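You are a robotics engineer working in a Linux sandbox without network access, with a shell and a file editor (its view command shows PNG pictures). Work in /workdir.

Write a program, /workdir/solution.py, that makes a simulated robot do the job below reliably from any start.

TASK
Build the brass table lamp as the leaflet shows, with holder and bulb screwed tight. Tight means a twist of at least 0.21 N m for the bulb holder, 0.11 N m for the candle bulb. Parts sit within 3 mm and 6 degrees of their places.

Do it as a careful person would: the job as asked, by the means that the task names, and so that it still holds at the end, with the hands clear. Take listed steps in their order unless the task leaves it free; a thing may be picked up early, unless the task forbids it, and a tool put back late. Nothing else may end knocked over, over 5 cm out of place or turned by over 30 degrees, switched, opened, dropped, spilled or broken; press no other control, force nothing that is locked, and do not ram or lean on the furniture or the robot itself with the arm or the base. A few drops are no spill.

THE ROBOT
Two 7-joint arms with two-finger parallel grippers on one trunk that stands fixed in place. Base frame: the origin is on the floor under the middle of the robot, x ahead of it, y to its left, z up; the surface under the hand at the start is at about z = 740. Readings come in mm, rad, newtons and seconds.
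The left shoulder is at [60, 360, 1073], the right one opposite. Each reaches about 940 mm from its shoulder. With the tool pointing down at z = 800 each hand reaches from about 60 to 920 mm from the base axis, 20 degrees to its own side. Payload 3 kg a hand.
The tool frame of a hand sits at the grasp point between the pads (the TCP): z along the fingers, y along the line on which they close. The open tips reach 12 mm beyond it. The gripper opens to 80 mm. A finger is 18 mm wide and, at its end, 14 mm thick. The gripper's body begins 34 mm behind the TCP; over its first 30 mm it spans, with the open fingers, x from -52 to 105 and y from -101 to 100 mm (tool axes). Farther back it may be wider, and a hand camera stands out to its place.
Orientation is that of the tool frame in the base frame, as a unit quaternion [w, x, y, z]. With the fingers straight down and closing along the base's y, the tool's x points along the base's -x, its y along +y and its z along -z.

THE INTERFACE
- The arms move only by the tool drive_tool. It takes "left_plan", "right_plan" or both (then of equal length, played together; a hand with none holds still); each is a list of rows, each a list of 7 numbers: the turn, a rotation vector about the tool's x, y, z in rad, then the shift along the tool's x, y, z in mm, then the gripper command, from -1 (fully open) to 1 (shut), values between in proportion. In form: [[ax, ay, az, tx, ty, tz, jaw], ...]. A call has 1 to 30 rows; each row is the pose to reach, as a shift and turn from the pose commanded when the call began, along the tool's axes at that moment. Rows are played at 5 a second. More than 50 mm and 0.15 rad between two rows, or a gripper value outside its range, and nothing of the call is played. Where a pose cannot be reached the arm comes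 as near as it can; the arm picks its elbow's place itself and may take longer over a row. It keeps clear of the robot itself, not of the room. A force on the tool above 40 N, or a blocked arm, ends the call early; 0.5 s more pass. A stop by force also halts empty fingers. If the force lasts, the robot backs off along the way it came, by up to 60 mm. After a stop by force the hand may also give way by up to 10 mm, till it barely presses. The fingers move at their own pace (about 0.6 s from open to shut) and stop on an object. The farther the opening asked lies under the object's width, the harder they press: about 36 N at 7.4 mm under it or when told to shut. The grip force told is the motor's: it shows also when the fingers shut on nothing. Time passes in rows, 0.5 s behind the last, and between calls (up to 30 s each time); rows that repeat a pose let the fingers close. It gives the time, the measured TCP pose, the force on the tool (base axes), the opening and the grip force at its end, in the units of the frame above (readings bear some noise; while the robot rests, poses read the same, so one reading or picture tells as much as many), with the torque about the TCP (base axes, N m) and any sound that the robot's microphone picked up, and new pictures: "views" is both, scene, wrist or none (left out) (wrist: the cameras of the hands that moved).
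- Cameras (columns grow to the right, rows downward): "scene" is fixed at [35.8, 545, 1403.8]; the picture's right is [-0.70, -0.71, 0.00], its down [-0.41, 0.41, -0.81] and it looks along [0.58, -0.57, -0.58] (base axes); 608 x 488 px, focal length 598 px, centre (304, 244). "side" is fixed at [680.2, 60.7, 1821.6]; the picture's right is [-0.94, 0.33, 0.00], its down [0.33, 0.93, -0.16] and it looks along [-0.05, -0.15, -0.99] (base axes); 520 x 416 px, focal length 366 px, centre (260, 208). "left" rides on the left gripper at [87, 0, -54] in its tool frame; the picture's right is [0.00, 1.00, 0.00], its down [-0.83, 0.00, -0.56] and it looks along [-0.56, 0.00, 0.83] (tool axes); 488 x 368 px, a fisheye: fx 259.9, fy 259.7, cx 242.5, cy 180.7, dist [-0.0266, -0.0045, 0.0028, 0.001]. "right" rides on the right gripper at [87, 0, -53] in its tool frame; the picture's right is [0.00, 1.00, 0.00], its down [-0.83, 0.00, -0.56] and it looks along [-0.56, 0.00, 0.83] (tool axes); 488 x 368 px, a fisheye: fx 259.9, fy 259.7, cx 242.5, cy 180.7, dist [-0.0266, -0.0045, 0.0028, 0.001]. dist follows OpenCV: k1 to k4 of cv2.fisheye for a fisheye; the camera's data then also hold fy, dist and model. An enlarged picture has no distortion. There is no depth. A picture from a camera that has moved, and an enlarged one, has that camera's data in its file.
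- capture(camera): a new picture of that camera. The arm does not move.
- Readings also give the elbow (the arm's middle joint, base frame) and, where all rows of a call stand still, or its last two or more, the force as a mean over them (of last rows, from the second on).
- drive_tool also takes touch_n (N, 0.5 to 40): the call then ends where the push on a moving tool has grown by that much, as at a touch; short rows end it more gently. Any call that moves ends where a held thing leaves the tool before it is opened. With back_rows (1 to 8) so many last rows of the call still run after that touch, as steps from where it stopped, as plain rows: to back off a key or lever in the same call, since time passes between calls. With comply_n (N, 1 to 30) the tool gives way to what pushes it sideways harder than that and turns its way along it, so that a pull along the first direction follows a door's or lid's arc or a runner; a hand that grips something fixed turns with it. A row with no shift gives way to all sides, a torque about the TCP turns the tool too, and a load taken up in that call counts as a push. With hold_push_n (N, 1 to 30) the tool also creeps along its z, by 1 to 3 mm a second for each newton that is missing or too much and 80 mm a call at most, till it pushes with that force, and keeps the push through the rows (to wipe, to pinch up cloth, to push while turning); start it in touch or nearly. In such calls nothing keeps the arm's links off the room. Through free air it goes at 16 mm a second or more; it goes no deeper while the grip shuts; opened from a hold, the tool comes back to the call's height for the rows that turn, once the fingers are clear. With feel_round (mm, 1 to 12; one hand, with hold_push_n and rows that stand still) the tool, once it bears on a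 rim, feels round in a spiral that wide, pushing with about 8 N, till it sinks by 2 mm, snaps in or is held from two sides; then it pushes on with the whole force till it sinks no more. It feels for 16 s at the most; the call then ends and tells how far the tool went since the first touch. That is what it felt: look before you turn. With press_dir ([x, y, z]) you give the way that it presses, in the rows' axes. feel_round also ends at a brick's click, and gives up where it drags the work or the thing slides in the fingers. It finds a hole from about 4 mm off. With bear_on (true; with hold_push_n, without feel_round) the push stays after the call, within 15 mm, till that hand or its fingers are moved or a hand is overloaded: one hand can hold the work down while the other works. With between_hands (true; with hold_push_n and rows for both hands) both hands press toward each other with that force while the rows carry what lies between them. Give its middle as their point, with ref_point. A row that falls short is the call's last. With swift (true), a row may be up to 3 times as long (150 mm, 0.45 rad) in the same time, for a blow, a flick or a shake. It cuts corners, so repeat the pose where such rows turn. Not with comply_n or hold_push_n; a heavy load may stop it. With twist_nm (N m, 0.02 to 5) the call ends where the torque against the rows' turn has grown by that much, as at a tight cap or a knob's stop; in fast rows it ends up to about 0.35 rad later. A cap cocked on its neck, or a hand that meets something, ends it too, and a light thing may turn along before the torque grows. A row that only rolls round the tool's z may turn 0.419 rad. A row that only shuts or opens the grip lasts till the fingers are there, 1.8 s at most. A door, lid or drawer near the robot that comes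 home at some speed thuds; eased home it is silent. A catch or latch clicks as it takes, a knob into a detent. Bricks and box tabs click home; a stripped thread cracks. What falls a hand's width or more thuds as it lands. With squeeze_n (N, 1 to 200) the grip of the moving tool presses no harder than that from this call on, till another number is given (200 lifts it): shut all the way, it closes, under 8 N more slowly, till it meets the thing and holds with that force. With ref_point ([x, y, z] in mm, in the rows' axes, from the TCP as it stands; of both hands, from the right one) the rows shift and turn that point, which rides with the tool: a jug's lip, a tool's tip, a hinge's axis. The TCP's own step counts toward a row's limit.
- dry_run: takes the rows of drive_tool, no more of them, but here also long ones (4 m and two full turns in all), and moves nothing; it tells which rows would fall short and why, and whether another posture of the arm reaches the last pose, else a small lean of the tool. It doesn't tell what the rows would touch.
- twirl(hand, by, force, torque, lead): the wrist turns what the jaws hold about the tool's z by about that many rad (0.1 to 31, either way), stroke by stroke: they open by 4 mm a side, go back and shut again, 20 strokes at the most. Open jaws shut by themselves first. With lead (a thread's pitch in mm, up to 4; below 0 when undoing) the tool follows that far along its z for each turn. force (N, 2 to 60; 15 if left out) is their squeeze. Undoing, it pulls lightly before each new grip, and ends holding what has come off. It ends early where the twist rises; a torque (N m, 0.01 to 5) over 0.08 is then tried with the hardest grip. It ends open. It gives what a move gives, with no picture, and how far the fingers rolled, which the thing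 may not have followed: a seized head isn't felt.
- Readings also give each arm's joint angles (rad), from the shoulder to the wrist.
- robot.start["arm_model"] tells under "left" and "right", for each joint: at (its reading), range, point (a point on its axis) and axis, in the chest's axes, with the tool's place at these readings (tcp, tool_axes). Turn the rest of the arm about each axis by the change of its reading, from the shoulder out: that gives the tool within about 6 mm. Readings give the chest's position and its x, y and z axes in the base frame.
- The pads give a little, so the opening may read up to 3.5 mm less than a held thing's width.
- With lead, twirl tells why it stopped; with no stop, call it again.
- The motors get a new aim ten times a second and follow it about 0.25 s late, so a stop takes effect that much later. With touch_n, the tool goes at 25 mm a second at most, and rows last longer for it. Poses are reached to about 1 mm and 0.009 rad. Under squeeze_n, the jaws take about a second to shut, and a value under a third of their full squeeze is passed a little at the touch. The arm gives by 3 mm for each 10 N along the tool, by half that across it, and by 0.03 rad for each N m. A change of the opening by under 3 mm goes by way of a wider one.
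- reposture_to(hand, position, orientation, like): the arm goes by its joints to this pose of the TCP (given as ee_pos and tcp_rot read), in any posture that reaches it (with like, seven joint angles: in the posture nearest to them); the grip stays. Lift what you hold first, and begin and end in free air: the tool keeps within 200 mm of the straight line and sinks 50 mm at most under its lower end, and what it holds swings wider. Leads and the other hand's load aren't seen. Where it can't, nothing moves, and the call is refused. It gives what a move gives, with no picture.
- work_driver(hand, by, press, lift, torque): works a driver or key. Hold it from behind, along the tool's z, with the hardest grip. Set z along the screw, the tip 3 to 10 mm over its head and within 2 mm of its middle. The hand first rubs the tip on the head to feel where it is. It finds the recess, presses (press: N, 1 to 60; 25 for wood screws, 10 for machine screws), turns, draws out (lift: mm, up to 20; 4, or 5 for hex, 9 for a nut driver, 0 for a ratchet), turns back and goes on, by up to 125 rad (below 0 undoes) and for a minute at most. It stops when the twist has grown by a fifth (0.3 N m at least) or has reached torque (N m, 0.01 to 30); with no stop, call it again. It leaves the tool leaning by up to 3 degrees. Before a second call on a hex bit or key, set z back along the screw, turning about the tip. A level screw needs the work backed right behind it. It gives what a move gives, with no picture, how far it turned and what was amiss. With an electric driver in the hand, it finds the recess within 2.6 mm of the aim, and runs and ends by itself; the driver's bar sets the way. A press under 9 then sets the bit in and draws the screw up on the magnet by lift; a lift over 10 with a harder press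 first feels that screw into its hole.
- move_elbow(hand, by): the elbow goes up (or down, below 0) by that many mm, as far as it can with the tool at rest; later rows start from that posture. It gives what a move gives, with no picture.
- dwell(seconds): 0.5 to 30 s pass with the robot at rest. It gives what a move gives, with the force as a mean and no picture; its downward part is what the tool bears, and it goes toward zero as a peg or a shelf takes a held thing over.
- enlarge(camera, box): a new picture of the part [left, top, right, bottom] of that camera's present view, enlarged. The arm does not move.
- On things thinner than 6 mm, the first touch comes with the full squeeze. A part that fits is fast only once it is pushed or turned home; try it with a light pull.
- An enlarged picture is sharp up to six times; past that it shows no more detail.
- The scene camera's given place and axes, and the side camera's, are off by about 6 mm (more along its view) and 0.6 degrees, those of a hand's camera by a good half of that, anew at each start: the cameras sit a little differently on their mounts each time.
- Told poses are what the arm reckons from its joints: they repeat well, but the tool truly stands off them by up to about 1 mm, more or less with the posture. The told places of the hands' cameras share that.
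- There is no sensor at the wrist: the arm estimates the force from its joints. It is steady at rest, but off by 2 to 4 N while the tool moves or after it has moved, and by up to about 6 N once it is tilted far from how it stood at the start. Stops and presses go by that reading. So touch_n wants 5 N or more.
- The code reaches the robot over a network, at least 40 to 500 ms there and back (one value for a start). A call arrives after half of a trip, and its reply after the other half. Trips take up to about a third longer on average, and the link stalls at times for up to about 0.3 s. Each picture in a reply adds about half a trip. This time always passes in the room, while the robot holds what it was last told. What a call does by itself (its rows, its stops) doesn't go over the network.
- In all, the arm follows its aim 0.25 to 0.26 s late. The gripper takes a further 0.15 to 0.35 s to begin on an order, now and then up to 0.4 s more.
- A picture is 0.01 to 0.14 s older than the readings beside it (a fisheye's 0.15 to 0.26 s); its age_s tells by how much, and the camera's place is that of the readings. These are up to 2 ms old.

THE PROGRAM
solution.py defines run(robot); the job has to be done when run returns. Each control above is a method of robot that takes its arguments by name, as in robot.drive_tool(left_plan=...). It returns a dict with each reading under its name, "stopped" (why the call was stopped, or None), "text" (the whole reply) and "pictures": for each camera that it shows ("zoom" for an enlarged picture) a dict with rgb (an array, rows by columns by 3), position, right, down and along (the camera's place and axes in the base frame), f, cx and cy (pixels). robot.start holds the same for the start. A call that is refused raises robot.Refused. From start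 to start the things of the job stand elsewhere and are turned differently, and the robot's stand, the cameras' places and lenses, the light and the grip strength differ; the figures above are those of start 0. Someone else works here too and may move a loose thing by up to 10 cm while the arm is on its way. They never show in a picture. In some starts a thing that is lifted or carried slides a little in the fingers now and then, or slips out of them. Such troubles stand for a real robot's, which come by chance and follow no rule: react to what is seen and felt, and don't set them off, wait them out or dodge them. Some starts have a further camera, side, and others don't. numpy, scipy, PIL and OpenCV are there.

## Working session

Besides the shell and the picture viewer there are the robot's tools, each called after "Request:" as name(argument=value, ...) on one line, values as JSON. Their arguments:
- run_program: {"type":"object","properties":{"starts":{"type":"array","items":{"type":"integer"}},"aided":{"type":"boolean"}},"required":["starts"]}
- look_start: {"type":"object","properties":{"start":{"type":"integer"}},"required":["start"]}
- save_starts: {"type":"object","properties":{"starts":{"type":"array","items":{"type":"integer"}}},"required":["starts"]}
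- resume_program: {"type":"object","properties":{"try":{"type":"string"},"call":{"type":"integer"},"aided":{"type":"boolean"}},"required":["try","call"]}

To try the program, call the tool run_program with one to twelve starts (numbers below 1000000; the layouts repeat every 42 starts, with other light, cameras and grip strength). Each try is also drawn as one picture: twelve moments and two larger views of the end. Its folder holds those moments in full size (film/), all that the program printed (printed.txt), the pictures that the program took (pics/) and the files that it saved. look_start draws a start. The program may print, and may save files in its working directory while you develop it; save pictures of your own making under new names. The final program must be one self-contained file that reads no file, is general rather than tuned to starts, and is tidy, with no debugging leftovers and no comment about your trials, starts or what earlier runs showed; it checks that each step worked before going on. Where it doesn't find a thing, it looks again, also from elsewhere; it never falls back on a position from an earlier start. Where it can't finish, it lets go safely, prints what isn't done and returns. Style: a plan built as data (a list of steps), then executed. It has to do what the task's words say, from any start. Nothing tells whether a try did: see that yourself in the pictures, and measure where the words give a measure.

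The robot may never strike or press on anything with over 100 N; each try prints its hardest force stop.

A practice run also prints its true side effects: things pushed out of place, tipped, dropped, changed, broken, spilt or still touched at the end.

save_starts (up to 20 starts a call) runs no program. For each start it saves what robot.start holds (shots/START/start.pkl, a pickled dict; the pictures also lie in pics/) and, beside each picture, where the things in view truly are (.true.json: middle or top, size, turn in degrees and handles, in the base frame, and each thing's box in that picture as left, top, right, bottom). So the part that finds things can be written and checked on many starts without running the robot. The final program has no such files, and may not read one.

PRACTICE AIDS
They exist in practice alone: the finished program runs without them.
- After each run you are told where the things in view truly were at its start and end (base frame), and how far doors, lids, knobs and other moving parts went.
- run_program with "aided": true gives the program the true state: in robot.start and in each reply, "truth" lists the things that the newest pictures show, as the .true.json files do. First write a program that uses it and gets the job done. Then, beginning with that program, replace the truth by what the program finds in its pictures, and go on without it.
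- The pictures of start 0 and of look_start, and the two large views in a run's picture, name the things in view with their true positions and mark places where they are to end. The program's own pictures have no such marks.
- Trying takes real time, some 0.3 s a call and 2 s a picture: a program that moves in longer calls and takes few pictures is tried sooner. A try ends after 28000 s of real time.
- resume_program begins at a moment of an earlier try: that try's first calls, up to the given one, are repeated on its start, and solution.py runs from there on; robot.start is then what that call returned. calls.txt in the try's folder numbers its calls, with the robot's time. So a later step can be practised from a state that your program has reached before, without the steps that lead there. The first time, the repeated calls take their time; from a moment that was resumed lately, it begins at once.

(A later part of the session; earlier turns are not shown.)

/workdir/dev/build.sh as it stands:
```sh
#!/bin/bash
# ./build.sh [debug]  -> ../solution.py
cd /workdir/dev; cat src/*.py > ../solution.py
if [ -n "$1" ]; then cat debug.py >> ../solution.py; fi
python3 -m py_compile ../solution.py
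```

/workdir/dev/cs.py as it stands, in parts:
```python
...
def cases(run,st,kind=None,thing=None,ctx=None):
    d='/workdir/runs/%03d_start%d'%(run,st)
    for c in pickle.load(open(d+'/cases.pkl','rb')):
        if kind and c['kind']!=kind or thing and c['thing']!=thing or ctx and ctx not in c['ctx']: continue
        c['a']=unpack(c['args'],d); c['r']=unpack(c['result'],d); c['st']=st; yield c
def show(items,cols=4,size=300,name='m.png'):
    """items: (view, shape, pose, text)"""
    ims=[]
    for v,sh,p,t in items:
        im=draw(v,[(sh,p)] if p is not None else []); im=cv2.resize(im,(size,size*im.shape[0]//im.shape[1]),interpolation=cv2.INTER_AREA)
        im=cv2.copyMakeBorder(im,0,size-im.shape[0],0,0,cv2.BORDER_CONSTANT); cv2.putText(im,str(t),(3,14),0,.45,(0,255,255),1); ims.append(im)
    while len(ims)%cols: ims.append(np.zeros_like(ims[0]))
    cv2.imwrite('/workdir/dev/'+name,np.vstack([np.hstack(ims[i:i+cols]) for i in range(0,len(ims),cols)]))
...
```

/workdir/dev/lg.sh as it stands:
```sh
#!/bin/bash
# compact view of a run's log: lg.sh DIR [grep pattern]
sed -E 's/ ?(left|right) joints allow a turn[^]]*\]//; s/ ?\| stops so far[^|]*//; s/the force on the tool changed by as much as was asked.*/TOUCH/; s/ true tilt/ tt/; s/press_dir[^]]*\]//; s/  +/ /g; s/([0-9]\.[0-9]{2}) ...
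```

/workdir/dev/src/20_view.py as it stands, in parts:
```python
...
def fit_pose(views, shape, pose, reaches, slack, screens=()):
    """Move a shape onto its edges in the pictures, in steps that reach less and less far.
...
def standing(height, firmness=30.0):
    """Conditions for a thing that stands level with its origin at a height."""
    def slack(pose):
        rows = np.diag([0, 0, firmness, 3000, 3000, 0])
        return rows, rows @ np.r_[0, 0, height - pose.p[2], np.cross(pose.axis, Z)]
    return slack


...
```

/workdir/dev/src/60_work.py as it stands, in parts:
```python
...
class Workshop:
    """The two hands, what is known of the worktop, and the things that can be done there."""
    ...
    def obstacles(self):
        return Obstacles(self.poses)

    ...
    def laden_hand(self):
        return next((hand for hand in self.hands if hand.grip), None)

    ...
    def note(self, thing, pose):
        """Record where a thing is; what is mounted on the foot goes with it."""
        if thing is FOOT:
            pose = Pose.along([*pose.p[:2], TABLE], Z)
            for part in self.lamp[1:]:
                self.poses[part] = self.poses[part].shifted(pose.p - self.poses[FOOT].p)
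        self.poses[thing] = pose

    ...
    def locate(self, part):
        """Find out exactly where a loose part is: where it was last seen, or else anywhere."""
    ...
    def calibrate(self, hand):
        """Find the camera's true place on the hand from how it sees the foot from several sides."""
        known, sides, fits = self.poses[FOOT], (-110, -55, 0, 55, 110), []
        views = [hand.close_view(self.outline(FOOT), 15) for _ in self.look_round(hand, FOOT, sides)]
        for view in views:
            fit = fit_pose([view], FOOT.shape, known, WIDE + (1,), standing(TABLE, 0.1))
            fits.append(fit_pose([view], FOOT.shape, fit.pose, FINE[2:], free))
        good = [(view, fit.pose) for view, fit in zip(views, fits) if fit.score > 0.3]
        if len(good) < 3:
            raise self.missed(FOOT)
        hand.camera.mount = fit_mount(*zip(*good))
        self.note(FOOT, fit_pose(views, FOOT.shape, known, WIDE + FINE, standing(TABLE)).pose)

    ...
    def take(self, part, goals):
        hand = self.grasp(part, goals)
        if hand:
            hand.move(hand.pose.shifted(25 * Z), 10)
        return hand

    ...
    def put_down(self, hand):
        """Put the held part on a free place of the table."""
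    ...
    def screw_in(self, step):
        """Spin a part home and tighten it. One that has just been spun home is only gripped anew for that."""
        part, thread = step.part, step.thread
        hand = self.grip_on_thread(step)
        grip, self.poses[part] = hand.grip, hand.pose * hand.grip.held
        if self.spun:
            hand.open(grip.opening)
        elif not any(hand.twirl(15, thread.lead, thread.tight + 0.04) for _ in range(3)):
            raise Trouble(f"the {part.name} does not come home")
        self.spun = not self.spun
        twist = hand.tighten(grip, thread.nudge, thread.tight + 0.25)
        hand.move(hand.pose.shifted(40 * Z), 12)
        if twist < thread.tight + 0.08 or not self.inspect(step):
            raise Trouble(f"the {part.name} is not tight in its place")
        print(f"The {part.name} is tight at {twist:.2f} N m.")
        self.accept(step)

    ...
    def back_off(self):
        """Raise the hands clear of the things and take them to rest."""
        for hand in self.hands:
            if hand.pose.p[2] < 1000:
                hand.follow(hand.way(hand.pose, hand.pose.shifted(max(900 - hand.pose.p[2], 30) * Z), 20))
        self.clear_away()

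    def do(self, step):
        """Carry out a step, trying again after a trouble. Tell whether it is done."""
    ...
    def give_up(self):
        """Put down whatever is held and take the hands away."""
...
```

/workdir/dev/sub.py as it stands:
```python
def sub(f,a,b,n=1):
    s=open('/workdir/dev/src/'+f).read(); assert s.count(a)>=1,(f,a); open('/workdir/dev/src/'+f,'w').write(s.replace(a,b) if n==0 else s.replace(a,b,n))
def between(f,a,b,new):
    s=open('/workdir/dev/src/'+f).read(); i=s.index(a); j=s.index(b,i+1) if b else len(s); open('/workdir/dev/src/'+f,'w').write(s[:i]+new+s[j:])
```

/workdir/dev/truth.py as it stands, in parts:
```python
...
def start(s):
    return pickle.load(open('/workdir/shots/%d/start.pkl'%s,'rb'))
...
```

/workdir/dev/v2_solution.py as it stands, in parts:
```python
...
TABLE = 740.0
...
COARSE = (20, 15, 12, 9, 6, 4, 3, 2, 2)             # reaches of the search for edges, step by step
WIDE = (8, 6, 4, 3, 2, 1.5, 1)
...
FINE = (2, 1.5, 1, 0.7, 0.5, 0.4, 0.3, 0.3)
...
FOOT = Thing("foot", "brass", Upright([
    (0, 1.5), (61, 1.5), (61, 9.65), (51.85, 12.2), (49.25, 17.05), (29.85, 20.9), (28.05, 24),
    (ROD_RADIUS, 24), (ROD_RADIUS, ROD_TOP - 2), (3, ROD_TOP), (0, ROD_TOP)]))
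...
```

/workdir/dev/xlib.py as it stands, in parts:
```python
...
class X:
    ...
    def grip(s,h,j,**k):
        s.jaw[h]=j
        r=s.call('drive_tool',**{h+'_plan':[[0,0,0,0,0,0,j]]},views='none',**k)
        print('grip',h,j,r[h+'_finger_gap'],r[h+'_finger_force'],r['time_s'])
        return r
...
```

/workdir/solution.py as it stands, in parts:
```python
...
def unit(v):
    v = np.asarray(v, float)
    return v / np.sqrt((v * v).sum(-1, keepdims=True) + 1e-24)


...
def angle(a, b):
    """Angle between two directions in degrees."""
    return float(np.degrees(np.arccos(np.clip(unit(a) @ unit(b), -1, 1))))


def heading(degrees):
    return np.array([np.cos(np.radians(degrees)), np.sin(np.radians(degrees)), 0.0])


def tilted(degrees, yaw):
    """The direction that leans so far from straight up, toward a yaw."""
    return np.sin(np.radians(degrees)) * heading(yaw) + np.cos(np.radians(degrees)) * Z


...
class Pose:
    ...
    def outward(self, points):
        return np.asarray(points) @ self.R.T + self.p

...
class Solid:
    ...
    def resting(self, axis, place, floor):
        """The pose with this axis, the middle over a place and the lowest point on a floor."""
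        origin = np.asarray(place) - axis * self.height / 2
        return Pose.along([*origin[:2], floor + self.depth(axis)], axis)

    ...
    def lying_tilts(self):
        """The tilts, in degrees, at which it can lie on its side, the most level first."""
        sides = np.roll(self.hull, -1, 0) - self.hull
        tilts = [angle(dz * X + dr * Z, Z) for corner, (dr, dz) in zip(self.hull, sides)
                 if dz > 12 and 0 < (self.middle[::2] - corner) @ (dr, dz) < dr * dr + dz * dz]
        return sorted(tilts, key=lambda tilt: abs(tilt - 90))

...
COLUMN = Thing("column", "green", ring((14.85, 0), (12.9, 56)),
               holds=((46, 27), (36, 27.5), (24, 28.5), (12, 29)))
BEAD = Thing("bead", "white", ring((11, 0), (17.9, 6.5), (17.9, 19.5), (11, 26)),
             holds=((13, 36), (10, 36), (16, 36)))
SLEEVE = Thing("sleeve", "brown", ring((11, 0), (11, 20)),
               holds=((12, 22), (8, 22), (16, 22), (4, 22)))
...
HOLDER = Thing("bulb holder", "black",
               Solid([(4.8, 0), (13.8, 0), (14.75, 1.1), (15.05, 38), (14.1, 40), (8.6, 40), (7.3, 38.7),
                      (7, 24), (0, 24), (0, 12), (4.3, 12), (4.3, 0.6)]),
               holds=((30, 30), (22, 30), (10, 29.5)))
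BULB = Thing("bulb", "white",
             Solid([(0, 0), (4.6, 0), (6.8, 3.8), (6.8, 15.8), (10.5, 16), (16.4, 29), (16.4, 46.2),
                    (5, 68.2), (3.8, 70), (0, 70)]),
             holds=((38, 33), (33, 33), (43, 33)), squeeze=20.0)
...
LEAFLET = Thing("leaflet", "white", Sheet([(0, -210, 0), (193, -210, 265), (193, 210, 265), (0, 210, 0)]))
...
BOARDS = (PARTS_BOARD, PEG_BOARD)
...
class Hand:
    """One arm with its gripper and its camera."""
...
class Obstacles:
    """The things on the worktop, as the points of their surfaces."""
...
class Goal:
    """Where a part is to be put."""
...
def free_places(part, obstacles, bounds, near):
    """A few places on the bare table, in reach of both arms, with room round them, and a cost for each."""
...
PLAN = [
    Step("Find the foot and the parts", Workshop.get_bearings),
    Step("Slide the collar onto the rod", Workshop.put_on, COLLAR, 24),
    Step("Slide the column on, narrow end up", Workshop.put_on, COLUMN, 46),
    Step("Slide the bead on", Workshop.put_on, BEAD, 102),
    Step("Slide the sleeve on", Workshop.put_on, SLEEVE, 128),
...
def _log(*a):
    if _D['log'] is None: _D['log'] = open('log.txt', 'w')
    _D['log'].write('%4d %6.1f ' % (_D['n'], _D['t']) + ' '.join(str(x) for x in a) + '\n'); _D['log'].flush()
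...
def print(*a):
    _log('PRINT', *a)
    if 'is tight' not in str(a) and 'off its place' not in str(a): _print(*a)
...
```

```bash
cd /workdir/dev; python3 - <<'E'
from sub import *
sub('60_work.py', 'known, WIDE + (1,), standing(TABLE, 0.1))', 'known, COARSE + (1.5, 1), standing(TABLE, 0.1))')
sub('60_work.py', 'self.note(FOOT, fit_pose(views, FOOT.shape, known, WIDE + FINE, standing(TABLE)).pose)', 'self.note(FOOT, fit_pose(views, FOOT.shape, known, COARSE + FINE, standing(TABLE)).pose)')
E
sed -n 200,213p src/20_view.py; sed -n '183,207p' src/60_work.py; cat sab.py; sed -n 1,152p src/30_find.py
```

```text
def fit_mount(views, poses):
    """The camera's true place on the hand, from where each view sees the same upright thing."""
    told = views[0].source.mount
    seen = [view.camera.inverse() * pose for view, pose in zip(views, poses)]

    def mount(x):
        return Pose(told.p + x[:3], turn(x[3:6]) @ told.R)

    def misfit(x):
        placed = [view.tool * mount(x) * pose for view, pose in zip(views, seen)]
        return np.concatenate([0.13 * x[:3], 65 * x[3:6]]
                              + [np.r_[pose.p - [*x[6:], TABLE], 130 * pose.axis[:2]] for pose in placed])

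    return mount(least_squares(misfit, np.r_[np.zeros(6), poses[0].p[:2]], loss="soft_l1").x)
                    if fit.score > score + 0.15 and edges(thing, fit.pose) > edges(thing, pose):
                        self.note(thing, fit.pose)

    def unmounted(self, but=None):
        return [thing for thing in self.poses if thing is not but and thing not in self.lamp[1:]]

    def on_lamp(self, part):
        return part in self.poses and np.linalg.norm((self.middle(part) - self.poses[FOOT].p)[:2]) < 15

    def confirm(self, part, pose):
        """Look closely at a place where a part may be. Tell whether it is there, and note how it lies."""
        self.poses[part] = pose
        place = self.middle(part)
        rivals = [other for other in self.unmounted(but=part) if other.holds and self.covers(other, place)]
        rivals = {other: self.poses.pop(other) for other in rivals}
        hand, close, wide = self.nearest_hand(place), [], []
        reach = np.linalg.norm([part.shape.radius, part.shape.middle[2]])
        for _ in self.look_round(hand, part, (-85, 0, 85)):
            close.append(hand.close_view(place + reach * np.vstack([np.eye(3), -np.eye(3)]), 15))
            wide.append(hand.wide_view())
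        screens = self.screens(part)
        fits = {thing: identify(close, thing, place, screens) for thing in (part, *rivals) if close}
        del self.poses[part]
        self.poses.update(rivals)
        if not fits or best_of(fits.values()) is not fits[part] or fits[part].score < IDENTIFIED:


# ================= recovery practice: parts are first laid down or flipped
_SC = {584.3: ([(BULB,'lie'),(HOLDER,'flip')],[HOLDER,BULB],[]), 498.8: ([(COLLAR,'flip'),(CUP,'flip')],[COLLAR],[CUP]), 556.2: ([(CUP,'flip'),(BEAD,'flip'),(SLEEVE,'flip')],[COLLAR,COLUMN,BEAD,SLEEVE,CUP],[]), 600.8: ([(BULB,'lie'),(HOLDER,'lie'),(SHADE,'lie')],[HOLDER,BULB],[SHADE]), 515.5: ([(COLLAR,'flip'),(CUP,'flip')],[COLLAR],[CUP])}
def _upset(w, part, how):
    sh = part.shape
    def goal(tilts, drop, near):
        places = free_places(part, w.obstacles(), w.bounds, near)
        return Goal([(c + 2 * i, sh.resting(tilted(t, yaw), p, TABLE)) for c, p in places[:3] for i, t in enumerate(tilts) for yaw in range(0, 360, 45)], TABLE + 25 + drop, 100, drop)
    def goals(p, near):
        if p is not part: return Workshop.table_goals(w, p, near)
        lie = goal([sh.lying_tilts[0], sh.lying_tilts[0] - 15], 15, near) if sh.lying_tilts else None
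        if how == 'lie': return [lie]
        return [goal([180, 165], 0, near)] + ([goal([145, 125, 110], 75, near)] if part in (COLLAR, CUP) else [lie])
    w.table_goals = goals
    try:
        for _ in range(4):
            try:
                w.back_off()
                if not w.laden_hand():
                    w.locate(part); t = angle(w.poses[part].axis, Z)
                    if t > (115 if how == 'flip' else 50): break
                    if not w.take(part, goals(part, w.poses[part].p)): _log('no take'); break
                w.put_down(w.laden_hand())
            except Trouble as e: _log('upset trouble', e)
    finally: del w.table_goals
    print('UPSET', part.name, how, 'true tilt', _tr(part)['tilt'])
_plain = _run
def _run(robot):
    if round(robot.start['left_ee_pos'][0], 1) != 556.2: return _plain(robot)
    w = Workshop(robot); upsets, mount, fetch = _SC[round(robot.start['left_ee_pos'][0], 1)]
    w.do(PLAN[0])
    for part, how in upsets: _upset(w, part, how)
    for step in PLAN:
        if step.part in mount: print(step.part.name, w.do(step))
        if step.part in fetch:
            def act(w, step): w.put_down(w.fetch(step)[0])
            print(step.part.name, w.do(replace(step, action=act)))
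    w.give_up()


# --------------------------------------------------------------------------- finding things

def level_grid(xs, ys, z):
    return np.stack(np.meshgrid(xs, ys, [z], indexing="ij"), -1)[:, :, 0]


def table_grey(views):
    """The colour of the bare table: that of the paler half of the worktop's middle."""
    points = level_grid(np.arange(250, 800, 10.0), np.arange(-500, 500, 10.0), TABLE).reshape(-1, 3)
    pixels = [view.project(points) for view in views]
    colours = np.vstack([view.sample(at[None], 1)[0][view.sees(points, at)]
                         for view, at in zip(views, pixels)])
    saturation = np.ptp(colours, axis=1) / (colours.max(1) + 1)
    return np.median(colours[saturation < np.median(saturation) + 0.03], axis=0)


def worktop_grid(z):
    return level_grid(*(np.arange(low, high, 4.0) for low, high in zip(*WORKTOP)), z)


def table_bounds(views):
    """The table's corners of least and of greatest x and y, from the edges that run along it."""
    grid = worktop_grid(TABLE)
    xs, ys = grid[:, 0, 0], grid[0, :, 1]
    steps, sight = 0.0, 1.0
    for view in views:
        seen = cv2.erode(view.shows("grey", grid)[1], np.ones((5, 5))) > 0.99
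        tone = np.log(view.sample(view.project(grid), 1) + 4)
        steps += seen * np.linalg.norm([cv2.Sobel(tone, -1, 0, 1), cv2.Sobel(tone, -1, 1, 0)], axis=-1)
        sight += seen
    ahead, across = steps / sight
    near = xs[(xs < 360) & (np.median(ahead[:, np.abs(ys) < 450], axis=1) > 0.5)]
    sides = ys[(np.abs(ys) > 500) & (np.median(across[(xs > 400) & (xs < 900)], axis=0) > 0.8)]
    return (np.array([near.max(initial=xs[0]), sides[sides < 0].max(initial=ys[0])]),
            np.array([xs[-1], sides[sides > 0].min(initial=ys[-1])]))


def within(bounds, points, margin):
    return ((points[..., :2] > bounds[0] + margin) & (points[..., :2] < bounds[1] - margin)).all(-1)


def colour_spots(views, thing, allowed, count):
    """Allowed places where a patch of the thing's colour and rough size shows."""
    size = thing.shape.radius / 4.0
    grid = worktop_grid(TABLE + min(thing.shape.middle[2], 35))
    evidence, sight = np.sum([view.shows(thing.colour, grid) for view in views], axis=0)
    share = allowed(grid) * (evidence + sight) / (2 * sight + 0.5)
    patch = cv2.GaussianBlur(share, (0, 0), 0.4 * size) - 0.7 * cv2.GaussianBlur(share, (0, 0), 1.2 * size)
    patch *= allowed(grid)
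    spots = []
    while len(spots) < count and patch.max() > 0.05:
        spots.append(grid[np.unravel_index(patch.argmax(), patch.shape)])
        patch[np.linalg.norm(grid - spots[-1], axis=-1) < thing.shape.radius + 10] = 0
    return spots


def match_outline(views, thing, poses, span):
    """Slide each pose by up to `span` mm to where the thing's outline holds its colour best.

    The fits come best first; a score of 1 means that colour throughout and none of it around.
    """
    shape = thing.shape
    step = float(np.clip(shape.radius / 14, 1.4, 6))
    slide, half = int(span / step), int((1.3 * shape.radius + 0.7 * shape.height) / step) + 4
    centre = np.mean([pose.outward(shape.middle) for pose in poses], axis=0)
    ticks = np.arange(-slide - half, slide + half + 1) * step
    grid = level_grid(centre[0] + ticks, centre[1] + ticks, centre[2])
    layers = [(view.camera.p, *view.shows(thing.colour, grid)) for view in views]
    fits = []
    for pose in poses:
        corners = pose.outward(shape.corners)
        scores, weight = np.zeros((2 * slide + 1,) * 2), 0.1
        for eye, evidence, sight in layers:
            cast = eye + (corners - eye) * (centre[2] - eye[2]) / np.minimum(corners[:, 2:] - eye[2], -20)
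            outline = cv2.convexHull(((cast - centre)[:, 1::-1] / step + half).astype(np.float32))
            inside = np.zeros((2 * half + 1,) * 2, np.float32)
            cv2.fillConvexPoly(inside, np.round(outline * 16).astype(np.int32), 1, shift=4)
            around = cv2.dilate(inside, cv2.getStructuringElement(cv2.MORPH_ELLIPSE, (7, 7))) - inside
            kernel = inside / (inside.sum() + 1) - around / (around.sum() + 1)
            seen = (np.abs(kernel) * sight[slide:len(ticks) - slide, slide:len(ticks) - slide]).sum()
            if seen > 0.4:
                scores += cv2.matchTemplate(evidence, kernel, cv2.TM_CCORR)
                weight += seen
        best = np.unravel_index(scores.argmax(), scores.shape)
        fits.append(Fit(pose.shifted(np.r_[(np.array(best) - slide) * step, 0]), scores.max() / weight))
    return sorted(fits, key=lambda fit: -fit.score)


def sightings(views, thing, allowed):
    """Likely poses of a thing anywhere on the worktop, best first."""
    fits = []
    for spot in colour_spots(views, thing, allowed, 6):
        fit = match_outline(views, thing, thing.shape.stances(spot)[::2], 15 + 0.6 * thing.shape.radius)[0]
        again = thing.shape.stances(fit.pose.outward(thing.shape.middle))
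        fits.append(match_outline(views, thing, again, 6 + 0.15 * thing.shape.radius)[0])
    return sorted(fits, key=lambda fit: -fit.score)


def fit_sheet(views, shape, sighted):
    """The best fit of a flat thing to its edges, from starts all round some sighted poses."""
    shifts = 0.25 * shape.radius * np.array(list(product((0, -1, 1), (0, -1, 1), [0])))
    starts = sighted + [start for pose in sighted for shift in shifts
                        for start in shape.stances(pose.outward(shape.middle) + shift)[5:10:2]]
    best = Fit(sighted[0], 0)
    for start in starts:
        if best.score < 0.6:
            best = best_of([best, fit_pose(views, shape, start, COARSE, standing(TABLE))])
    return best


def supported(shape):
    """Conditions for a part whose lowest point is about at the height of table and boards."""
    def slack(pose):
        lowest = pose.p[2] - shape.depth(pose.axis)
        return np.array([[0, 0, 0.1, 0, 0, 0]]), np.array([0.1 * (TABLE + BOARD / 2 - lowest)])
    return slack


def polish(views, shape, pose, slack, screens=()):
    """The best fit near a pose. Jolts shake it loose from edges that merely run near the right ones."""
    best = fit_pose(views, shape, pose, FINE, slack, screens)
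    sight = pose.p - views[0].camera.p
    size = np.clip(shape.radius / 20, 0.7, 2)
    for jolt in np.random.default_rng(0).normal(size=(12, 7)):
        R = turn(0.04 * jolt[:3]) @ best.pose.R
        middle = best.pose.outward(shape.middle) + size * jolt[3:6] + 0.02 * jolt[6] * sight
        fit = fit_pose(views, shape, Pose(middle - R @ shape.middle, R), FINE, slack, screens)
        best = best_of([best, fit])
    return best


def identify(views, thing, place, screens=()):
    """The pose of a part that close views show near a place, however it stands or lies."""
    shape, slack = thing.shape, supported(thing.shape)

    def judged(fit):
        return Fit(fit.pose, np.sqrt(fit.score * max(match_outline(views, thing, [fit.pose], 0)[0].score, 0)))

    leaning = [shape.resting(tilted(14, yaw), place, TABLE) for yaw in range(0, 360, 60)]
    ranked = match_outline(views, thing, shape.stances(place) + leaning, 25)
    poses = [fit.pose for fit in ranked
             if fit.score > ranked[0].score - 0.25 or abs(fit.pose.axis[2]) > 0.999]
    fits = [judged(fit_pose(views, shape, pose.shifted(floor * Z), ROUGH + FINE[3:6], slack, screens))
            for pose in poses for floor in (-BOARD / 2, BOARD / 2)]
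    pose = best_of(fits).pose
    fit = judged(best_of(polish(views, shape, end, slack, screens) for end in (pose, shape.flipped(pose))))
    axis = -fit.pose.axis if shape.reversible and fit.pose.axis[2] < -0.5 else fit.pose.axis
    axis = Z if angle(axis, Z) < 3 else axis
    return Fit(Pose.along(fit.pose.outward(shape.middle) - axis * shape.middle[2], axis), fit.score)
```

```bash
cd /workdir/dev; python3 - <<'E'
from sub import *
sub('60_work.py', '"""Spin a part home and tighten it. One that has just been spun home is only gripped anew for that."""', '"""Spin a part home and tighten it. If only the tightening failed last time, do just that anew."""')
E
cat > sab2.py <<'E'


# ================= recovery practice: each round part is first laid against something; first tightenings count as failed
def _against(w, part, what, rng):
    sh = part.shape
    def lying(near):
        places = free_places(part, w.obstacles(), w.bounds, near)
        return [Goal([(c + 2 * i, sh.resting(tilted(t, yaw), p, TABLE)) for c, p in places[:3] for i, t in enumerate([sh.lying_tilts[0], sh.lying_tilts[0] - 15]) for yaw in range(0, 360, 45)], TABLE + 40, 100, 15)]
    def spots():
        tree = Obstacles({k: v for k, v in w.poses.items() if k is not part}).tree; out_ = []
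        for _ in range(60):
            if what == 'leaflet': P = w.poses[LEAFLET]; edge = P.outward([0, rng.uniform(-190, 190), 0]); out = -P.R[:, 0]
            elif what == 'foot': out = heading(rng.uniform(0, 360)); edge = w.poses[FOOT].p + 61 * out
            else:
                b = BOARDS[rng.integers(2)]; c = w.poses[b].outward(b.shape.corners); i = rng.integers(4); edge = c[i] + rng.uniform(.2, .8) * (c[(i + 1) % 4] - c[i]); out = unit(np.cross(c[(i + 1) % 4] - c[i], Z))
            ax = tilted(sh.lying_tilts[0], np.degrees(np.arctan2(out[1], out[0])) + rng.choice([-90, 90]))
            gap = lambda d: tree.query(sh.resting(ax, edge + d * out, TABLE).outward(sh.skin))[0].min()
            d = sh.radius + 25
            if edge[0] < 400 or gap(d) < 15: continue
            while gap(d) > 4 and d > 0: d -= 1
            out_.append((0, sh.resting(ax, edge + d * out, TABLE)))
        return [Goal(out_[:12], TABLE + 40, 60, 0)]
    global grips
    plain = grips
    try:
        for _ in range(4):
            try:
                w.back_off()
                if not w.laden_hand():
                    w.locate(part); lies = 60 < angle(w.poses[part].axis, Z) < 120
                    g = spots() if lies else lying(w.poses[part].p)
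                    grips = (lambda p: []) if lies else plain
                    if not w.take(part, g): _log('no take'); break
                w.table_goals = lambda p, near: g
                w.put_down(w.laden_hand())
                if lies: break
            except Trouble as e: _log('upset trouble', e)
    finally:
        grips = plain; w.__dict__.pop('table_goals', None)
    _log('LAID', part.name, what)
_tighten = Hand.tighten
_first = set()
def tighten(self, grip, *a):
    r = _tighten(self, grip, *a)
    if grip.part in _first: return r
    _first.add(grip.part); return 0.0
Hand.tighten = tighten
def _run(robot):
    w = Workshop(robot); rng = np.random.default_rng(int(robot.start['left_ee_pos'][0] * 10))
    for step in PLAN[:8]:
        if step.part in (COLUMN, BEAD, SLEEVE, HOLDER, BULB):
            _against(w, step.part, 'leaflet' if w.poses[LEAFLET].p[0] < 860 and rng.random() < 0.6 else 'board' if step.part is SLEEVE else 'foot', rng)
        if not w.do(step): print('FAILED', step.title); break
    w.give_up()
E
./build.sh debug; cat sab2.py >> ../solution.py; python3 -m py_compile ../solution.py; python3 lint.py | tail -3
```

```text
edges unused {'_eye'}
get_bearings unused {'_step'}
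clear_away unused {'_step'}
```

Request:
run_program(starts=[4,9,31,0], aided=true)

```text
start 4: the program ran to its end; ended at 2580 s after 1232 calls; force stops 0; side effects: none; picture: runs/033_start4/film.png
truly, at the start (base frame, mm): lamp foot middle [597.0, 4.0, 821.0], turned 108.0 degrees; lamp collar middle [623.0, 333.0, 751.0], turned 0.0 degrees; fluted column middle [347.0, 131.0, 753.0], turned -87.0 degrees; china bead middle [471.0, 342.0, 753.0], turned -168.0 degrees; wooden sleeve middle [612.0, 223.0, 750.0], turned 14.0 degrees; brass cup middle [371.0, -23.0, 747.0], turned 143.0 degrees; glass chimney middle [515.0, -167.0, 806.0], turned 93.0 degrees; pleated shade middle [662.0, -404.0, 793.0], turned 55.0 degrees; bulb holder middle [347.0, -238.0, 760.0], turned -22.0 degrees; candle bulb middle [754.0, -257.0, 775.0], turned -3.0 degrees; peg board middle [469.0, 199.0, 751.0], turned -90.0 degrees; parts board middle [614.0, -260.0, 754.0], turned -88.0 degrees
truly, at the end (base frame, mm): lamp foot middle [598.0, 6.0, 821.0], turned 102.0 degrees; lamp collar middle [598.0, 6.0, 775.0], turned -32.0 degrees; fluted column middle [598.0, 5.0, 814.0], turned -33.0 degrees; china bead middle [598.0, 6.0, 855.0], turned 147.0 degrees; wooden sleeve middle [598.0, 5.0, 878.0], turned 11.0 degrees; brass cup middle [598.0, 6.0, 895.0], turned 155.0 degrees; glass chimney middle [515.0, -167.0, 806.0], turned 93.0 degrees; pleated shade middle [662.0, -404.0, 793.0], turned 55.0 degrees; bulb holder middle [598.0, 6.0, 912.0], turned 30.0 degrees; candle bulb middle [598.0, 6.0, 951.0], turned 86.0 degrees; peg board middle [469.0, 199.0, 751.0], turned -90.0 degrees
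Slide the cup on, open side up: the cup has slipped from the fingers.
Screw the bulb holder tight: the bulb holder has slipped from the fingers.
Screw the bulb holder tight: the bulb holder is not tight in its place.
Screw the bulb tight: the bulb has slipped from the fingers.
Screw the bulb tight: the bulb is not tight in its place.

start 9: the program ran to its end; ended at 2199 s after 1028 calls; force stops 0; side effects: none; picture: runs/033_start9/film.png
truly, at the start (base frame, mm): lamp foot middle [609.0, -80.0, 821.0], turned -22.0 degrees; lamp collar middle [759.0, -4.0, 751.0], turned -44.0 degrees; fluted column middle [656.0, 265.0, 768.0], turned -82.0 degrees; china bead middle [470.0, 222.0, 753.0], turned -41.0 degrees; wooden sleeve middle [693.0, 58.0, 750.0], turned -101.0 degrees; brass cup middle [373.0, -165.0, 747.0], turned -21.0 degrees; glass chimney middle [355.0, -263.0, 796.0], turned 114.0 degrees; pleated shade middle [672.0, -505.0, 793.0], turned -154.0 degrees; bulb holder middle [516.0, -201.0, 760.0], turned 1.0 degrees; candle bulb middle [717.0, -290.0, 785.0], turned -71.0 degrees; peg board middle [600.0, 100.0, 751.0], turned -90.0 degrees; parts board middle [666.0, -360.0, 754.0], turned -89.0 degrees
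truly, at the end (base frame, mm): lamp foot middle [608.0, -80.0, 821.0], turned -29.0 degrees; lamp collar middle [608.0, -80.0, 775.0], turned -40.0 degrees; fluted column middle [607.0, -81.0, 814.0], turned 156.0 degrees; china bead middle [607.0, -80.0, 855.0], turned -110.0 degrees; wooden sleeve middle [608.0, -80.0, 878.0], turned 75.0 degrees; brass cup middle [608.0, -80.0, 895.0], turned 10.0 degrees; glass chimney middle [355.0, -263.0, 796.0], turned 114.0 degrees; pleated shade middle [672.0, -505.0, 793.0], turned -154.0 degrees; bulb holder middle [608.0, -80.0, 912.0], turned 130.0 degrees; candle bulb middle [608.0, -80.0, 951.0], turned 121.0 degrees
Screw the bulb holder tight: the bulb holder is not tight in its place.
Screw the bulb tight: the bulb is not tight in its place.

start 31: the program ran to its end; ended at 2026 s after 1047 calls; force stops 0; side effects: none; picture: runs/033_start31/film.png
truly, at the start (base frame, mm): lamp foot middle [522.0, -95.0, 821.0], turned -120.0 degrees; lamp collar middle [675.0, -60.0, 751.0], turned 138.0 degrees; fluted column middle [771.0, -12.0, 768.0], turned -111.0 degrees; china bead middle [435.0, 50.0, 753.0], turned -11.0 degrees; wooden sleeve middle [704.0, 31.0, 750.0], turned 98.0 degrees; brass cup middle [592.0, -492.0, 747.0], turned -99.0 degrees; glass chimney middle [713.0, -236.0, 806.0], turned -164.0 degrees; pleated shade middle [729.0, -416.0, 795.0], turned 110.0 degrees; bulb holder middle [369.0, -305.0, 760.0], turned 155.0 degrees; candle bulb middle [594.0, -371.0, 785.0], turned -149.0 degrees; peg board middle [600.0, 100.0, 751.0], turned -90.0 degrees; parts board middle [654.0, -310.0, 754.0], turned -90.0 degrees
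truly, at the end (base frame, mm): lamp foot middle [522.0, -94.0, 821.0], turned -122.0 degrees; lamp collar middle [522.0, -93.0, 775.0], turned 142.0 degrees; fluted column middle [522.0, -94.0, 814.0], turned 151.0 degrees; china bead middle [522.0, -94.0, 855.0], turned -65.0 degrees; wooden sleeve middle [522.0, -93.0, 878.0], turned 15.0 degrees; brass cup middle [522.0, -94.0, 895.0], turned -62.0 degrees; glass chimney middle [713.0, -236.0, 806.0], turned -164.0 degrees; pleated shade middle [729.0, -416.0, 795.0], turned 110.0 degrees; bulb holder middle [522.0, -94.0, 912.0], turned -112.0 degrees; candle bulb middle [522.0, -94.0, 951.0], turned 52.0 degrees
Screw the bulb holder tight: the bulb holder is not tight in its place.
Screw the bulb tight: the bulb is not tight in its place.

start 0: the program ran to its end; ended at 1930 s after 895 calls; force stops 0; side effects: none; picture: runs/033_start0/film.png
truly, at the start (base frame, mm): lamp foot middle [567.0, -7.0, 821.0], turned -104.0 degrees; lamp collar middle [473.0, 160.0, 751.0], turned 171.0 degrees; fluted column middle [602.0, 216.0, 778.0], turned -129.0 degrees; china bead middle [705.0, 37.0, 753.0], turned -159.0 degrees; wooden sleeve middle [458.0, -27.0, 750.0], turned 20.0 degrees; brass cup middle [504.0, -339.0, 753.0], turned 123.0 degrees; glass chimney middle [672.0, -172.0, 806.0], turned -173.0 degrees; pleated shade middle [720.0, -299.0, 797.0], turned 104.0 degrees; bulb holder middle [572.0, -221.0, 770.0], turned -39.0 degrees; candle bulb middle [477.0, -132.0, 775.0], turned -179.0 degrees; parts board middle [648.0, -255.0, 754.0], turned -89.0 degrees; peg board middle [636.0, 228.0, 751.0], turned -91.0 degrees
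truly, at the end (base frame, mm): lamp foot middle [567.0, -7.0, 821.0], turned -104.0 degrees; lamp collar middle [567.0, -7.0, 775.0], turned 167.0 degrees; fluted column middle [568.0, -7.0, 814.0], turned -102.0 degrees; china bead middle [568.0, -7.0, 855.0], turned 151.0 degrees; wooden sleeve middle [567.0, -7.0, 878.0], turned -73.0 degrees; brass cup middle [568.0, -7.0, 895.0], turned -158.0 degrees; glass chimney middle [672.0, -172.0, 806.0], turned -173.0 degrees; pleated shade middle [720.0, -299.0, 797.0], turned 104.0 degrees; bulb holder middle [832.0, 171.0, 755.0], turned 175.0 degrees; candle bulb middle [477.0, -132.0, 775.0], turned -179.0 degrees
Screw the bulb holder tight: the bulb holder is not where it was.
Screw the bulb holder tight: the bulb holder is not where it was.
Screw the bulb holder tight: the bulb holder is not where it was.
Screw the bulb holder tight: the bulb holder is not where it was.
Screw the bulb holder tight: the bulb holder is not where it was.
Screw the bulb holder tight: the bulb holder is not where it was.
Screw the bulb holder tight: the bulb holder is not where it was.
Screw the bulb holder tight: the bulb holder is not where it was.
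FAILED Screw the bulb holder tight
```

```bash
cd /workdir; for s in 4 9 31 0; do echo "== $s"; dev/lg.sh runs/033_start$s 'LAID|upset|no take|is tight|pick .*held .*57\.3\]' 150 | sed -E 's/pick [0-9.]+s//' | cut -c1-150 | awk '{$1="";print}' | head -24; done
```

```text
== 4
 237.0 left [345.4 130.3 761.3] yaw -87 lean 7 held [0. 0. 9.] [ -0. -57.3] open 64.0 gaps [2.8 3.6 4.7]
 274.8 LAID column leaflet
 299.2 left [785.6 124. 761.4] yaw -0 lean 10 held [0. 0. 9.] [ -0. -57.3] open 76.0 gaps [8. 8.6 9.6]
 557.0 left [691.1 145.3 765.1] yaw -42 lean 0 held [0. 0. 9.] [ 0. 57.3] open 34.0 gaps [ 3.7 13.1 20. ]
 599.0 LAID bead leaflet
 622.9 left [784.7 130.3 765.4] yaw 1 lean 10 held [0. 0. 9.] [ 0. 57.3] open 34.0 gaps [ 3.7 11.1 11.9]
 837.1 upset trouble the sleeve has slipped from the fingers
 896.2 left [640. 149.1 758.5] yaw -13 lean 10 held [0. 0. 9.] [ -0. -57.3] open 28.0 gaps [ 4. 5.1 16. ]
 935.2 LAID sleeve leaflet
 959.1 left [789.4 122.6 758.4] yaw 1 lean 10 held [0. 0. 9.] [ -0. -57.3] open 28.0 gaps [3.7 4. 5. ]
 1415.6 left [338.1 -12.1 763.7] yaw -179 lean 0 held [0. 0. 9.] [ -0. -57.3] open 48.0 gaps [ 4. 11.7 20. ]
 1437.6 upset trouble there is no place to put the bulb holder down
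 1465.9 LAID bulb holder leaflet
 1489.4 left [780.6 130.7 763.6] yaw 1 lean 10 held [0. 0. 9.] [ -0. -57.3] open 48.0 gaps [ 3.9 10.2 12.8]
 1936.8 PRINT The bulb holder is tight at 0.41 N m.
 2036.7 right [383.2 -27.9 764.7] yaw -1 lean 0 held [0. 0. 9.] [ 0. 57.3] open 78.0 gaps [ 3.8 12.7 20. ]
 2086.1 LAID bulb leaflet
 2110.0 right [ 789.1 -128.2 764.5] yaw 0 lean 10 held [0. 0. 9.] [ 0. 57.3] open 78.0 gaps [ 3.8 10.2 11. ]
 2572.5 PRINT The bulb is tight at 0.52 N m.
== 9
 330.5 right [336.5 60.1 761.5] yaw 179 lean 0 held [0. 0. 9.] [ 0. 57.3] open 64.0 gaps [ 3.6 9.5 20. ]
 369.7 LAID column foot
 390.8 right [ 571.5 -149.9 762.1] yaw 62 lean 0 held [0. 0. 9.] [ 0. 57.3] open 64.0 gaps [ 3.6 9.7 10.1]
 587.1 upset trouble the bead has slipped from the fingers
 642.7 left [311.5 112.2 762.2] yaw -194 lean 0 held [0. 0. 6.] [ 0. 57.3] open 34.0 gaps [ 3.2 10.2 20. ]
 682.1 LAID bead leaflet
 710.0 left [842. 64.9 762.2] yaw -9 lean 20 held [0. 0. 6.] [ -0. -57.3] open 34.0 gaps [ 3.7 7.7 12.1]
 870.6 no take
 870.6 LAID sleeve leaflet
 1170.0 right [361.7 -1. 760.6] yaw -0 lean 0 held [0. 0. 6.] [ 0. 57.3] open 60.0 gaps [ 8.6 9.9 20. ]
 1206.5 LAID bulb holder foot
 1231.5 right [ 662.3 -137.4 763.5] yaw 133 lean 20 held [0. 0. 9.] [ 0. 57.3] open 60.0 gaps [ 8.9 9.9 12. ]
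 1641.1 PRINT The bulb holder is tight at 0.47 N m.
 1760.5 right [350.3 3.8 758.9] yaw 180 lean 0 held [0. 0. 3.] [ -0. -57.3] open 78.0 gaps [ 3.8 6.9 20. ]
 1797.2 LAID bulb foot
 1818.9 right [ 565.7 -149.7 758.6] yaw 58 lean 10 held [0. 0. 3.] [ -0. -57.3] open 78.0 gaps [ 3.8 5.2 12.4]
 2193.9 PRINT The bulb is tight at 0.75 N m.
== 31
 313.4 right [338.9 -46.1 761.7] yaw 180 lean 0 held [0. 0. 9.] [ 0. 57.3] open 64.0 gaps [ 3.6 9.7 20. ]
 347.6 LAID column foot
 366.5 right [ 485.3 -164. 758.7] yaw 63 lean 10 held [0. 0. 6.] [ 0. 57.3] open 70.0 gaps [5.3 6.6 8.7]
 619.4 left [333.8 -46.8 762.3] yaw -4 lean 0 held [0. 0. 6.] [ -0. -57.3] open 34.0 gaps [ 3.2 10.3 20. ]
 646.3 LAID bead leaflet
 667.3 left [814.1 177.8 766.6] yaw 1 lean 10 held [0. 0. 9.] [ -0. -57.3] open 34.0 gaps [ 3.8 12.6 13.2]
 809.5 no take
 809.5 LAID sleeve leaflet
 1082.9 left [341.2 1.9 761. ] yaw -0 lean 0 held [0. 0. 6.] [ 0. 57.3] open 60.0 gaps [ 9. 10. 20.]
 1107.7 LAID bulb holder foot
 1172.2 left [478. -29.3 763.3] yaw -56 lean 10 held [0. 0. 9.] [ 0. 57.3] open 60.0 gaps [ 9.8 9.9 10.7]
 1510.6 PRINT The bulb holder is tight at 0.49 N m.
 1599.5 left [339.9 1.1 761.4] yaw -180 lean 0 held [0. 0. 6.] [ -0. -57.3] open 78.0 gaps [ 3.8 9.4 20. ]
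 1641.9 LAID bulb leaflet
 1667.4 left [815.4 88.2 763.8] yaw 1 lean 20 held [0. 0. 9.] [ 0. 57.3] open 78.0 gaps [ 3.8 9.3 10.8]
 2021.5 PRINT The bulb is tight at 0.57 N m.
== 0
 298.6 left [401.2 122.2 761.6] yaw -0 lean 0 held [0. 0. 9.] [ -0. -57.3] open 64.0 gaps [ 3.6 9.6 20. ]
 331.6 LAID column foot
 352.4 left [547.8 68.9 759.1] yaw -75 lean 10 held [0. 0. 6.] [ -0. -57.3] open 70.0 gaps [ 5.7 6.5 14.9]
 559.9 upset trouble the bead is not where it was
 743.6 left [346.1 -5.8 759.5] yaw -173 lean 0 held [0. 0. 3.] [ 0. 57.3] open 34.0 gaps [ 3.6 7.5 20. ]
 775.9 LAID bead foot
 797.5 left [531. 62.7 759.5] yaw -62 lean 10 held [0. 0. 3.] [ 0. 57.3] open 46.0 gaps [ 6. 9.7 10.1]
 1047.3 left [350. 32.1 759. ] yaw -69 lean 0 held [0. 0. 9.] [ -0. -57.3] open 28.0 gaps [ 4. 7. 20.]
 1083.1 LAID sleeve leaflet
 1105.2 left [840. 256.4 759.6] yaw -5 lean 20 held [0. 0. 9.] [ -0. -57.3] open 28.0 gaps [4. 5.1 5.8]
 1420.0 left [351.4 -1.8 763.8] yaw -180 lean 0 held [0. 0. 9.] [ -0. -57.3] open 48.0 gaps [ 3.9 11.8 20. ]
 1461.0 LAID bulb holder leaflet
 1483.2 left [829.5 171.1 763.4] yaw -5 lean 20 held [0. 0. 9.] [ -0. -57.3] open 48.0 gaps [ 3.9 8.9 10.1]
 1537.5 left [829.4 171.3 763.6] yaw -5 lean 20 held [0. 0. 9.] [ -0. -57.3] open 48.0 gaps [ 3.9 9.1 10.3]
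 1592.2 left [829.5 171.3 763.7] yaw -5 lean 20 held [0. 0. 9.] [ -0. -57.3] open 48.0 gaps [ 3.9 9.2 10.3]
 1647.8 left [829.5 171.3 763.5] yaw -5 lean 20 held [0. 0. 9.] [ -0. -57.3] open 48.0 gaps [ 3.9 8.9 10.1]
 1707.0 left [829.4 171.3 763.7] yaw -5 lean 20 held [0. 0. 9.] [ -0. -57.3] open 48.0 gaps [ 3.9 9.1 10.3]
 1766.5 left [829.5 171.3 763.5] yaw -5 lean 20 held [0. 0. 9.] [ -0. -57.3] open 48.0 gaps [ 3.9 9. 10.1]
 1825.5 left [829.7 171.3 763.7] yaw -5 lean 20 held [0. 0. 9.] [ -0. -57.3] open 48.0 gaps [ 3.9 9.2 10.1]
 1885.5 left [829.6 171.4 763.4] yaw -5 lean 20 held [0. 0. 9.] [ -0. -57.3] open 48.0 gaps [ 3.9 8.9 10.1]
```

```bash
cd /workdir; dev/lg.sh runs/033_start0 . 190 | awk '/LAID bulb holder/{f=1} f' | grep -v "match_outline\|sightings\|leaflet at\|board at" | head -32
```

```text
 732 1461.0 LAID bulb holder leaflet
 732 1461.0 do Screw the bulb holder tight
 732 1461.0 back_off
 734 1467.6 unwind
 735 1468.6 unwound left [ 379.7 440.2 1099.6] [-13. -41. -1. 152. -1. 69. -14.]
 735 1468.6 confirm bulb holder 
 747 1483.2 identify 7.1s score 0.53 bulb holder at [832.5 170.9 754.9] tilt 90.3 | err [ 0.5 -0.1 -0.1] tt 90
 747 1483.2 recheck 
 747 1483.2 grasp bulb holder 
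 747 1483.2 pick none 4.4s
 747 1483.2 pick none 4.7s
 747 1483.2 pick none 4.9s
 748 1483.2 pick 1.8s left [829.5 171.1 763.4] yaw -5 lean 20 held [0. 0. 9.] [ -0. -57.3] open 48.0 gaps [ 3.9 8.9 10.1]
 752 1514.7 fit_pose 0.1s score 0.16 bulb holder at [827.8 170.8 755.1] tilt 90.3 | err [-4.2 -0.2 0.1] tt 90
 752 1514.7 PRINT Screw the bulb holder tight: the bulb holder is not where it was.
 752 1514.7 back_off
 754 1521.9 unwind
 755 1522.8 unwound left [ 379.9 440.3 1100.2] [-13. -41. -1. 152. -0. 70. -14.]
 755 1522.8 confirm bulb holder 
 767 1537.5 identify 7.4s score 0.53 bulb holder at [832.5 171. 755.1] tilt 90.3 | err [0.5 0. 0.1] tt 90
 767 1537.5 recheck 
 767 1537.5 grasp bulb holder 
 767 1537.5 pick none 4.6s
 767 1537.5 pick none 4.8s
 767 1537.5 pick none 4.8s
 768 1537.5 pick 1.7s left [829.4 171.3 763.6] yaw -5 lean 20 held [0. 0. 9.] [ -0. -57.3] open 48.0 gaps [ 3.9 9.1 10.3]
 772 1569.5 fit_pose 0.1s score 0.17 bulb holder at [827.4 170.8 755.3] tilt 90.3 | err [-4.6 -0.2 0.3] tt 90
 772 1569.5 PRINT Screw the bulb holder tight: the bulb holder is not where it was.
 772 1569.5 back_off
 774 1576.6 unwind
 775 1577.5 unwound left [ 379.9 440.2 1100. ] [-13. -41. -1. 152. -1. 69. -14.]
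 775 1577.5 confirm bulb holder 
```

```bash
cd /workdir/dev; cat > t51.py <<'E'
from cs import *
C=[c for c in cases(33,0,'fit_pose','bulb holder','grasp')]
it=[]
for c in C[:3]:
    v=c['a'][0][0]; it+=[(v,HOLDER.shape,c['a'][2],'known %d'%c['n']),(v,HOLDER.shape,c['r'].pose,'%.2f'%c['r'].score)]
show(it,cols=2*3,size=260) if 0 else show(it[2:],cols=4,size=320)
E
python3 t51.py; sed -n '/^def match_edges/,/^def best_of/p' src/20_view.py
```

```text
def match_edges(view, shape, pose, reach, screens=()):
    """Look for an edge within about `reach` mm of each edge point of a shape at a pose."""
    eye = view.camera.p
    points, tangents = shape.edges(pose.inward(eye))
    points, tangents = pose.outward(points), tangents @ pose.R.T
    seen = view.sees(points, view.project(points))
    for solid, place in screens:
        seen &= ~solid.hides(place.inward(points), place.inward(eye))
    if seen.sum() < 5:
        return Match(np.zeros((0, 3)), np.zeros((0, 3)), np.zeros(0), np.zeros(0))
    points, tangents = points[seen], tangents[seen]
    pixels = view.project(points)
    pulls = unit(np.cross(tangents, points - eye))
    along = unit(view.project(points + 0.1 * tangents) - pixels)
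    across = along[:, ::-1] * [1, -1]
    gain = ((view.project(points + 0.1 * pulls) - pixels) * across).sum(1) * 10
    step = max(reach * np.median(np.abs(gain)) / 3, 0.7)
    steps = np.arange(-9, 10) * step
    line = pixels[:, None] + steps[None, :, None] * across[:, None]
    strips = np.stack([view.sample(line + k * max(step, 1.5) * along[:, None], step) for k in (-1, 0, 1)])
    light = np.sqrt((strips.mean((0, 2, 3)) + 20) / 120)[:, None]
    normal = np.linalg.norm(strips[:, :, 2:].mean(0) - strips[:, :, :-2].mean(0), axis=-1)
    skew = np.linalg.norm(strips[2] - strips[0], axis=-1)[:, 1:-1]
    edge = np.maximum(normal - 0.6 * skew, 0) / light
    edge = np.maximum(edge - np.percentile(edge, 35, axis=1, keepdims=True), 0)
    steps = steps[1:-1]
    near = edge * np.exp(-0.5 * (steps / (3 * step)) ** 2)
    index = np.arange(len(steps))
    peak = near.argmax(1)
    bump = edge ** 2 * np.exp(-0.5 * ((index - peak[:, None]) / 1.5) ** 2) + 1e-9
    misses = (bump * steps).sum(1) / bump.sum(1) / gain
    strength = near.max(1) ** 2
    return Match(points, pulls, misses, strength / (strength + FAINT_EDGE ** 2))


@dataclass
class Fit:
    pose: Pose
    score: float            # the share of the shape's edges that the pictures bear out


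def best_of(fits):
```

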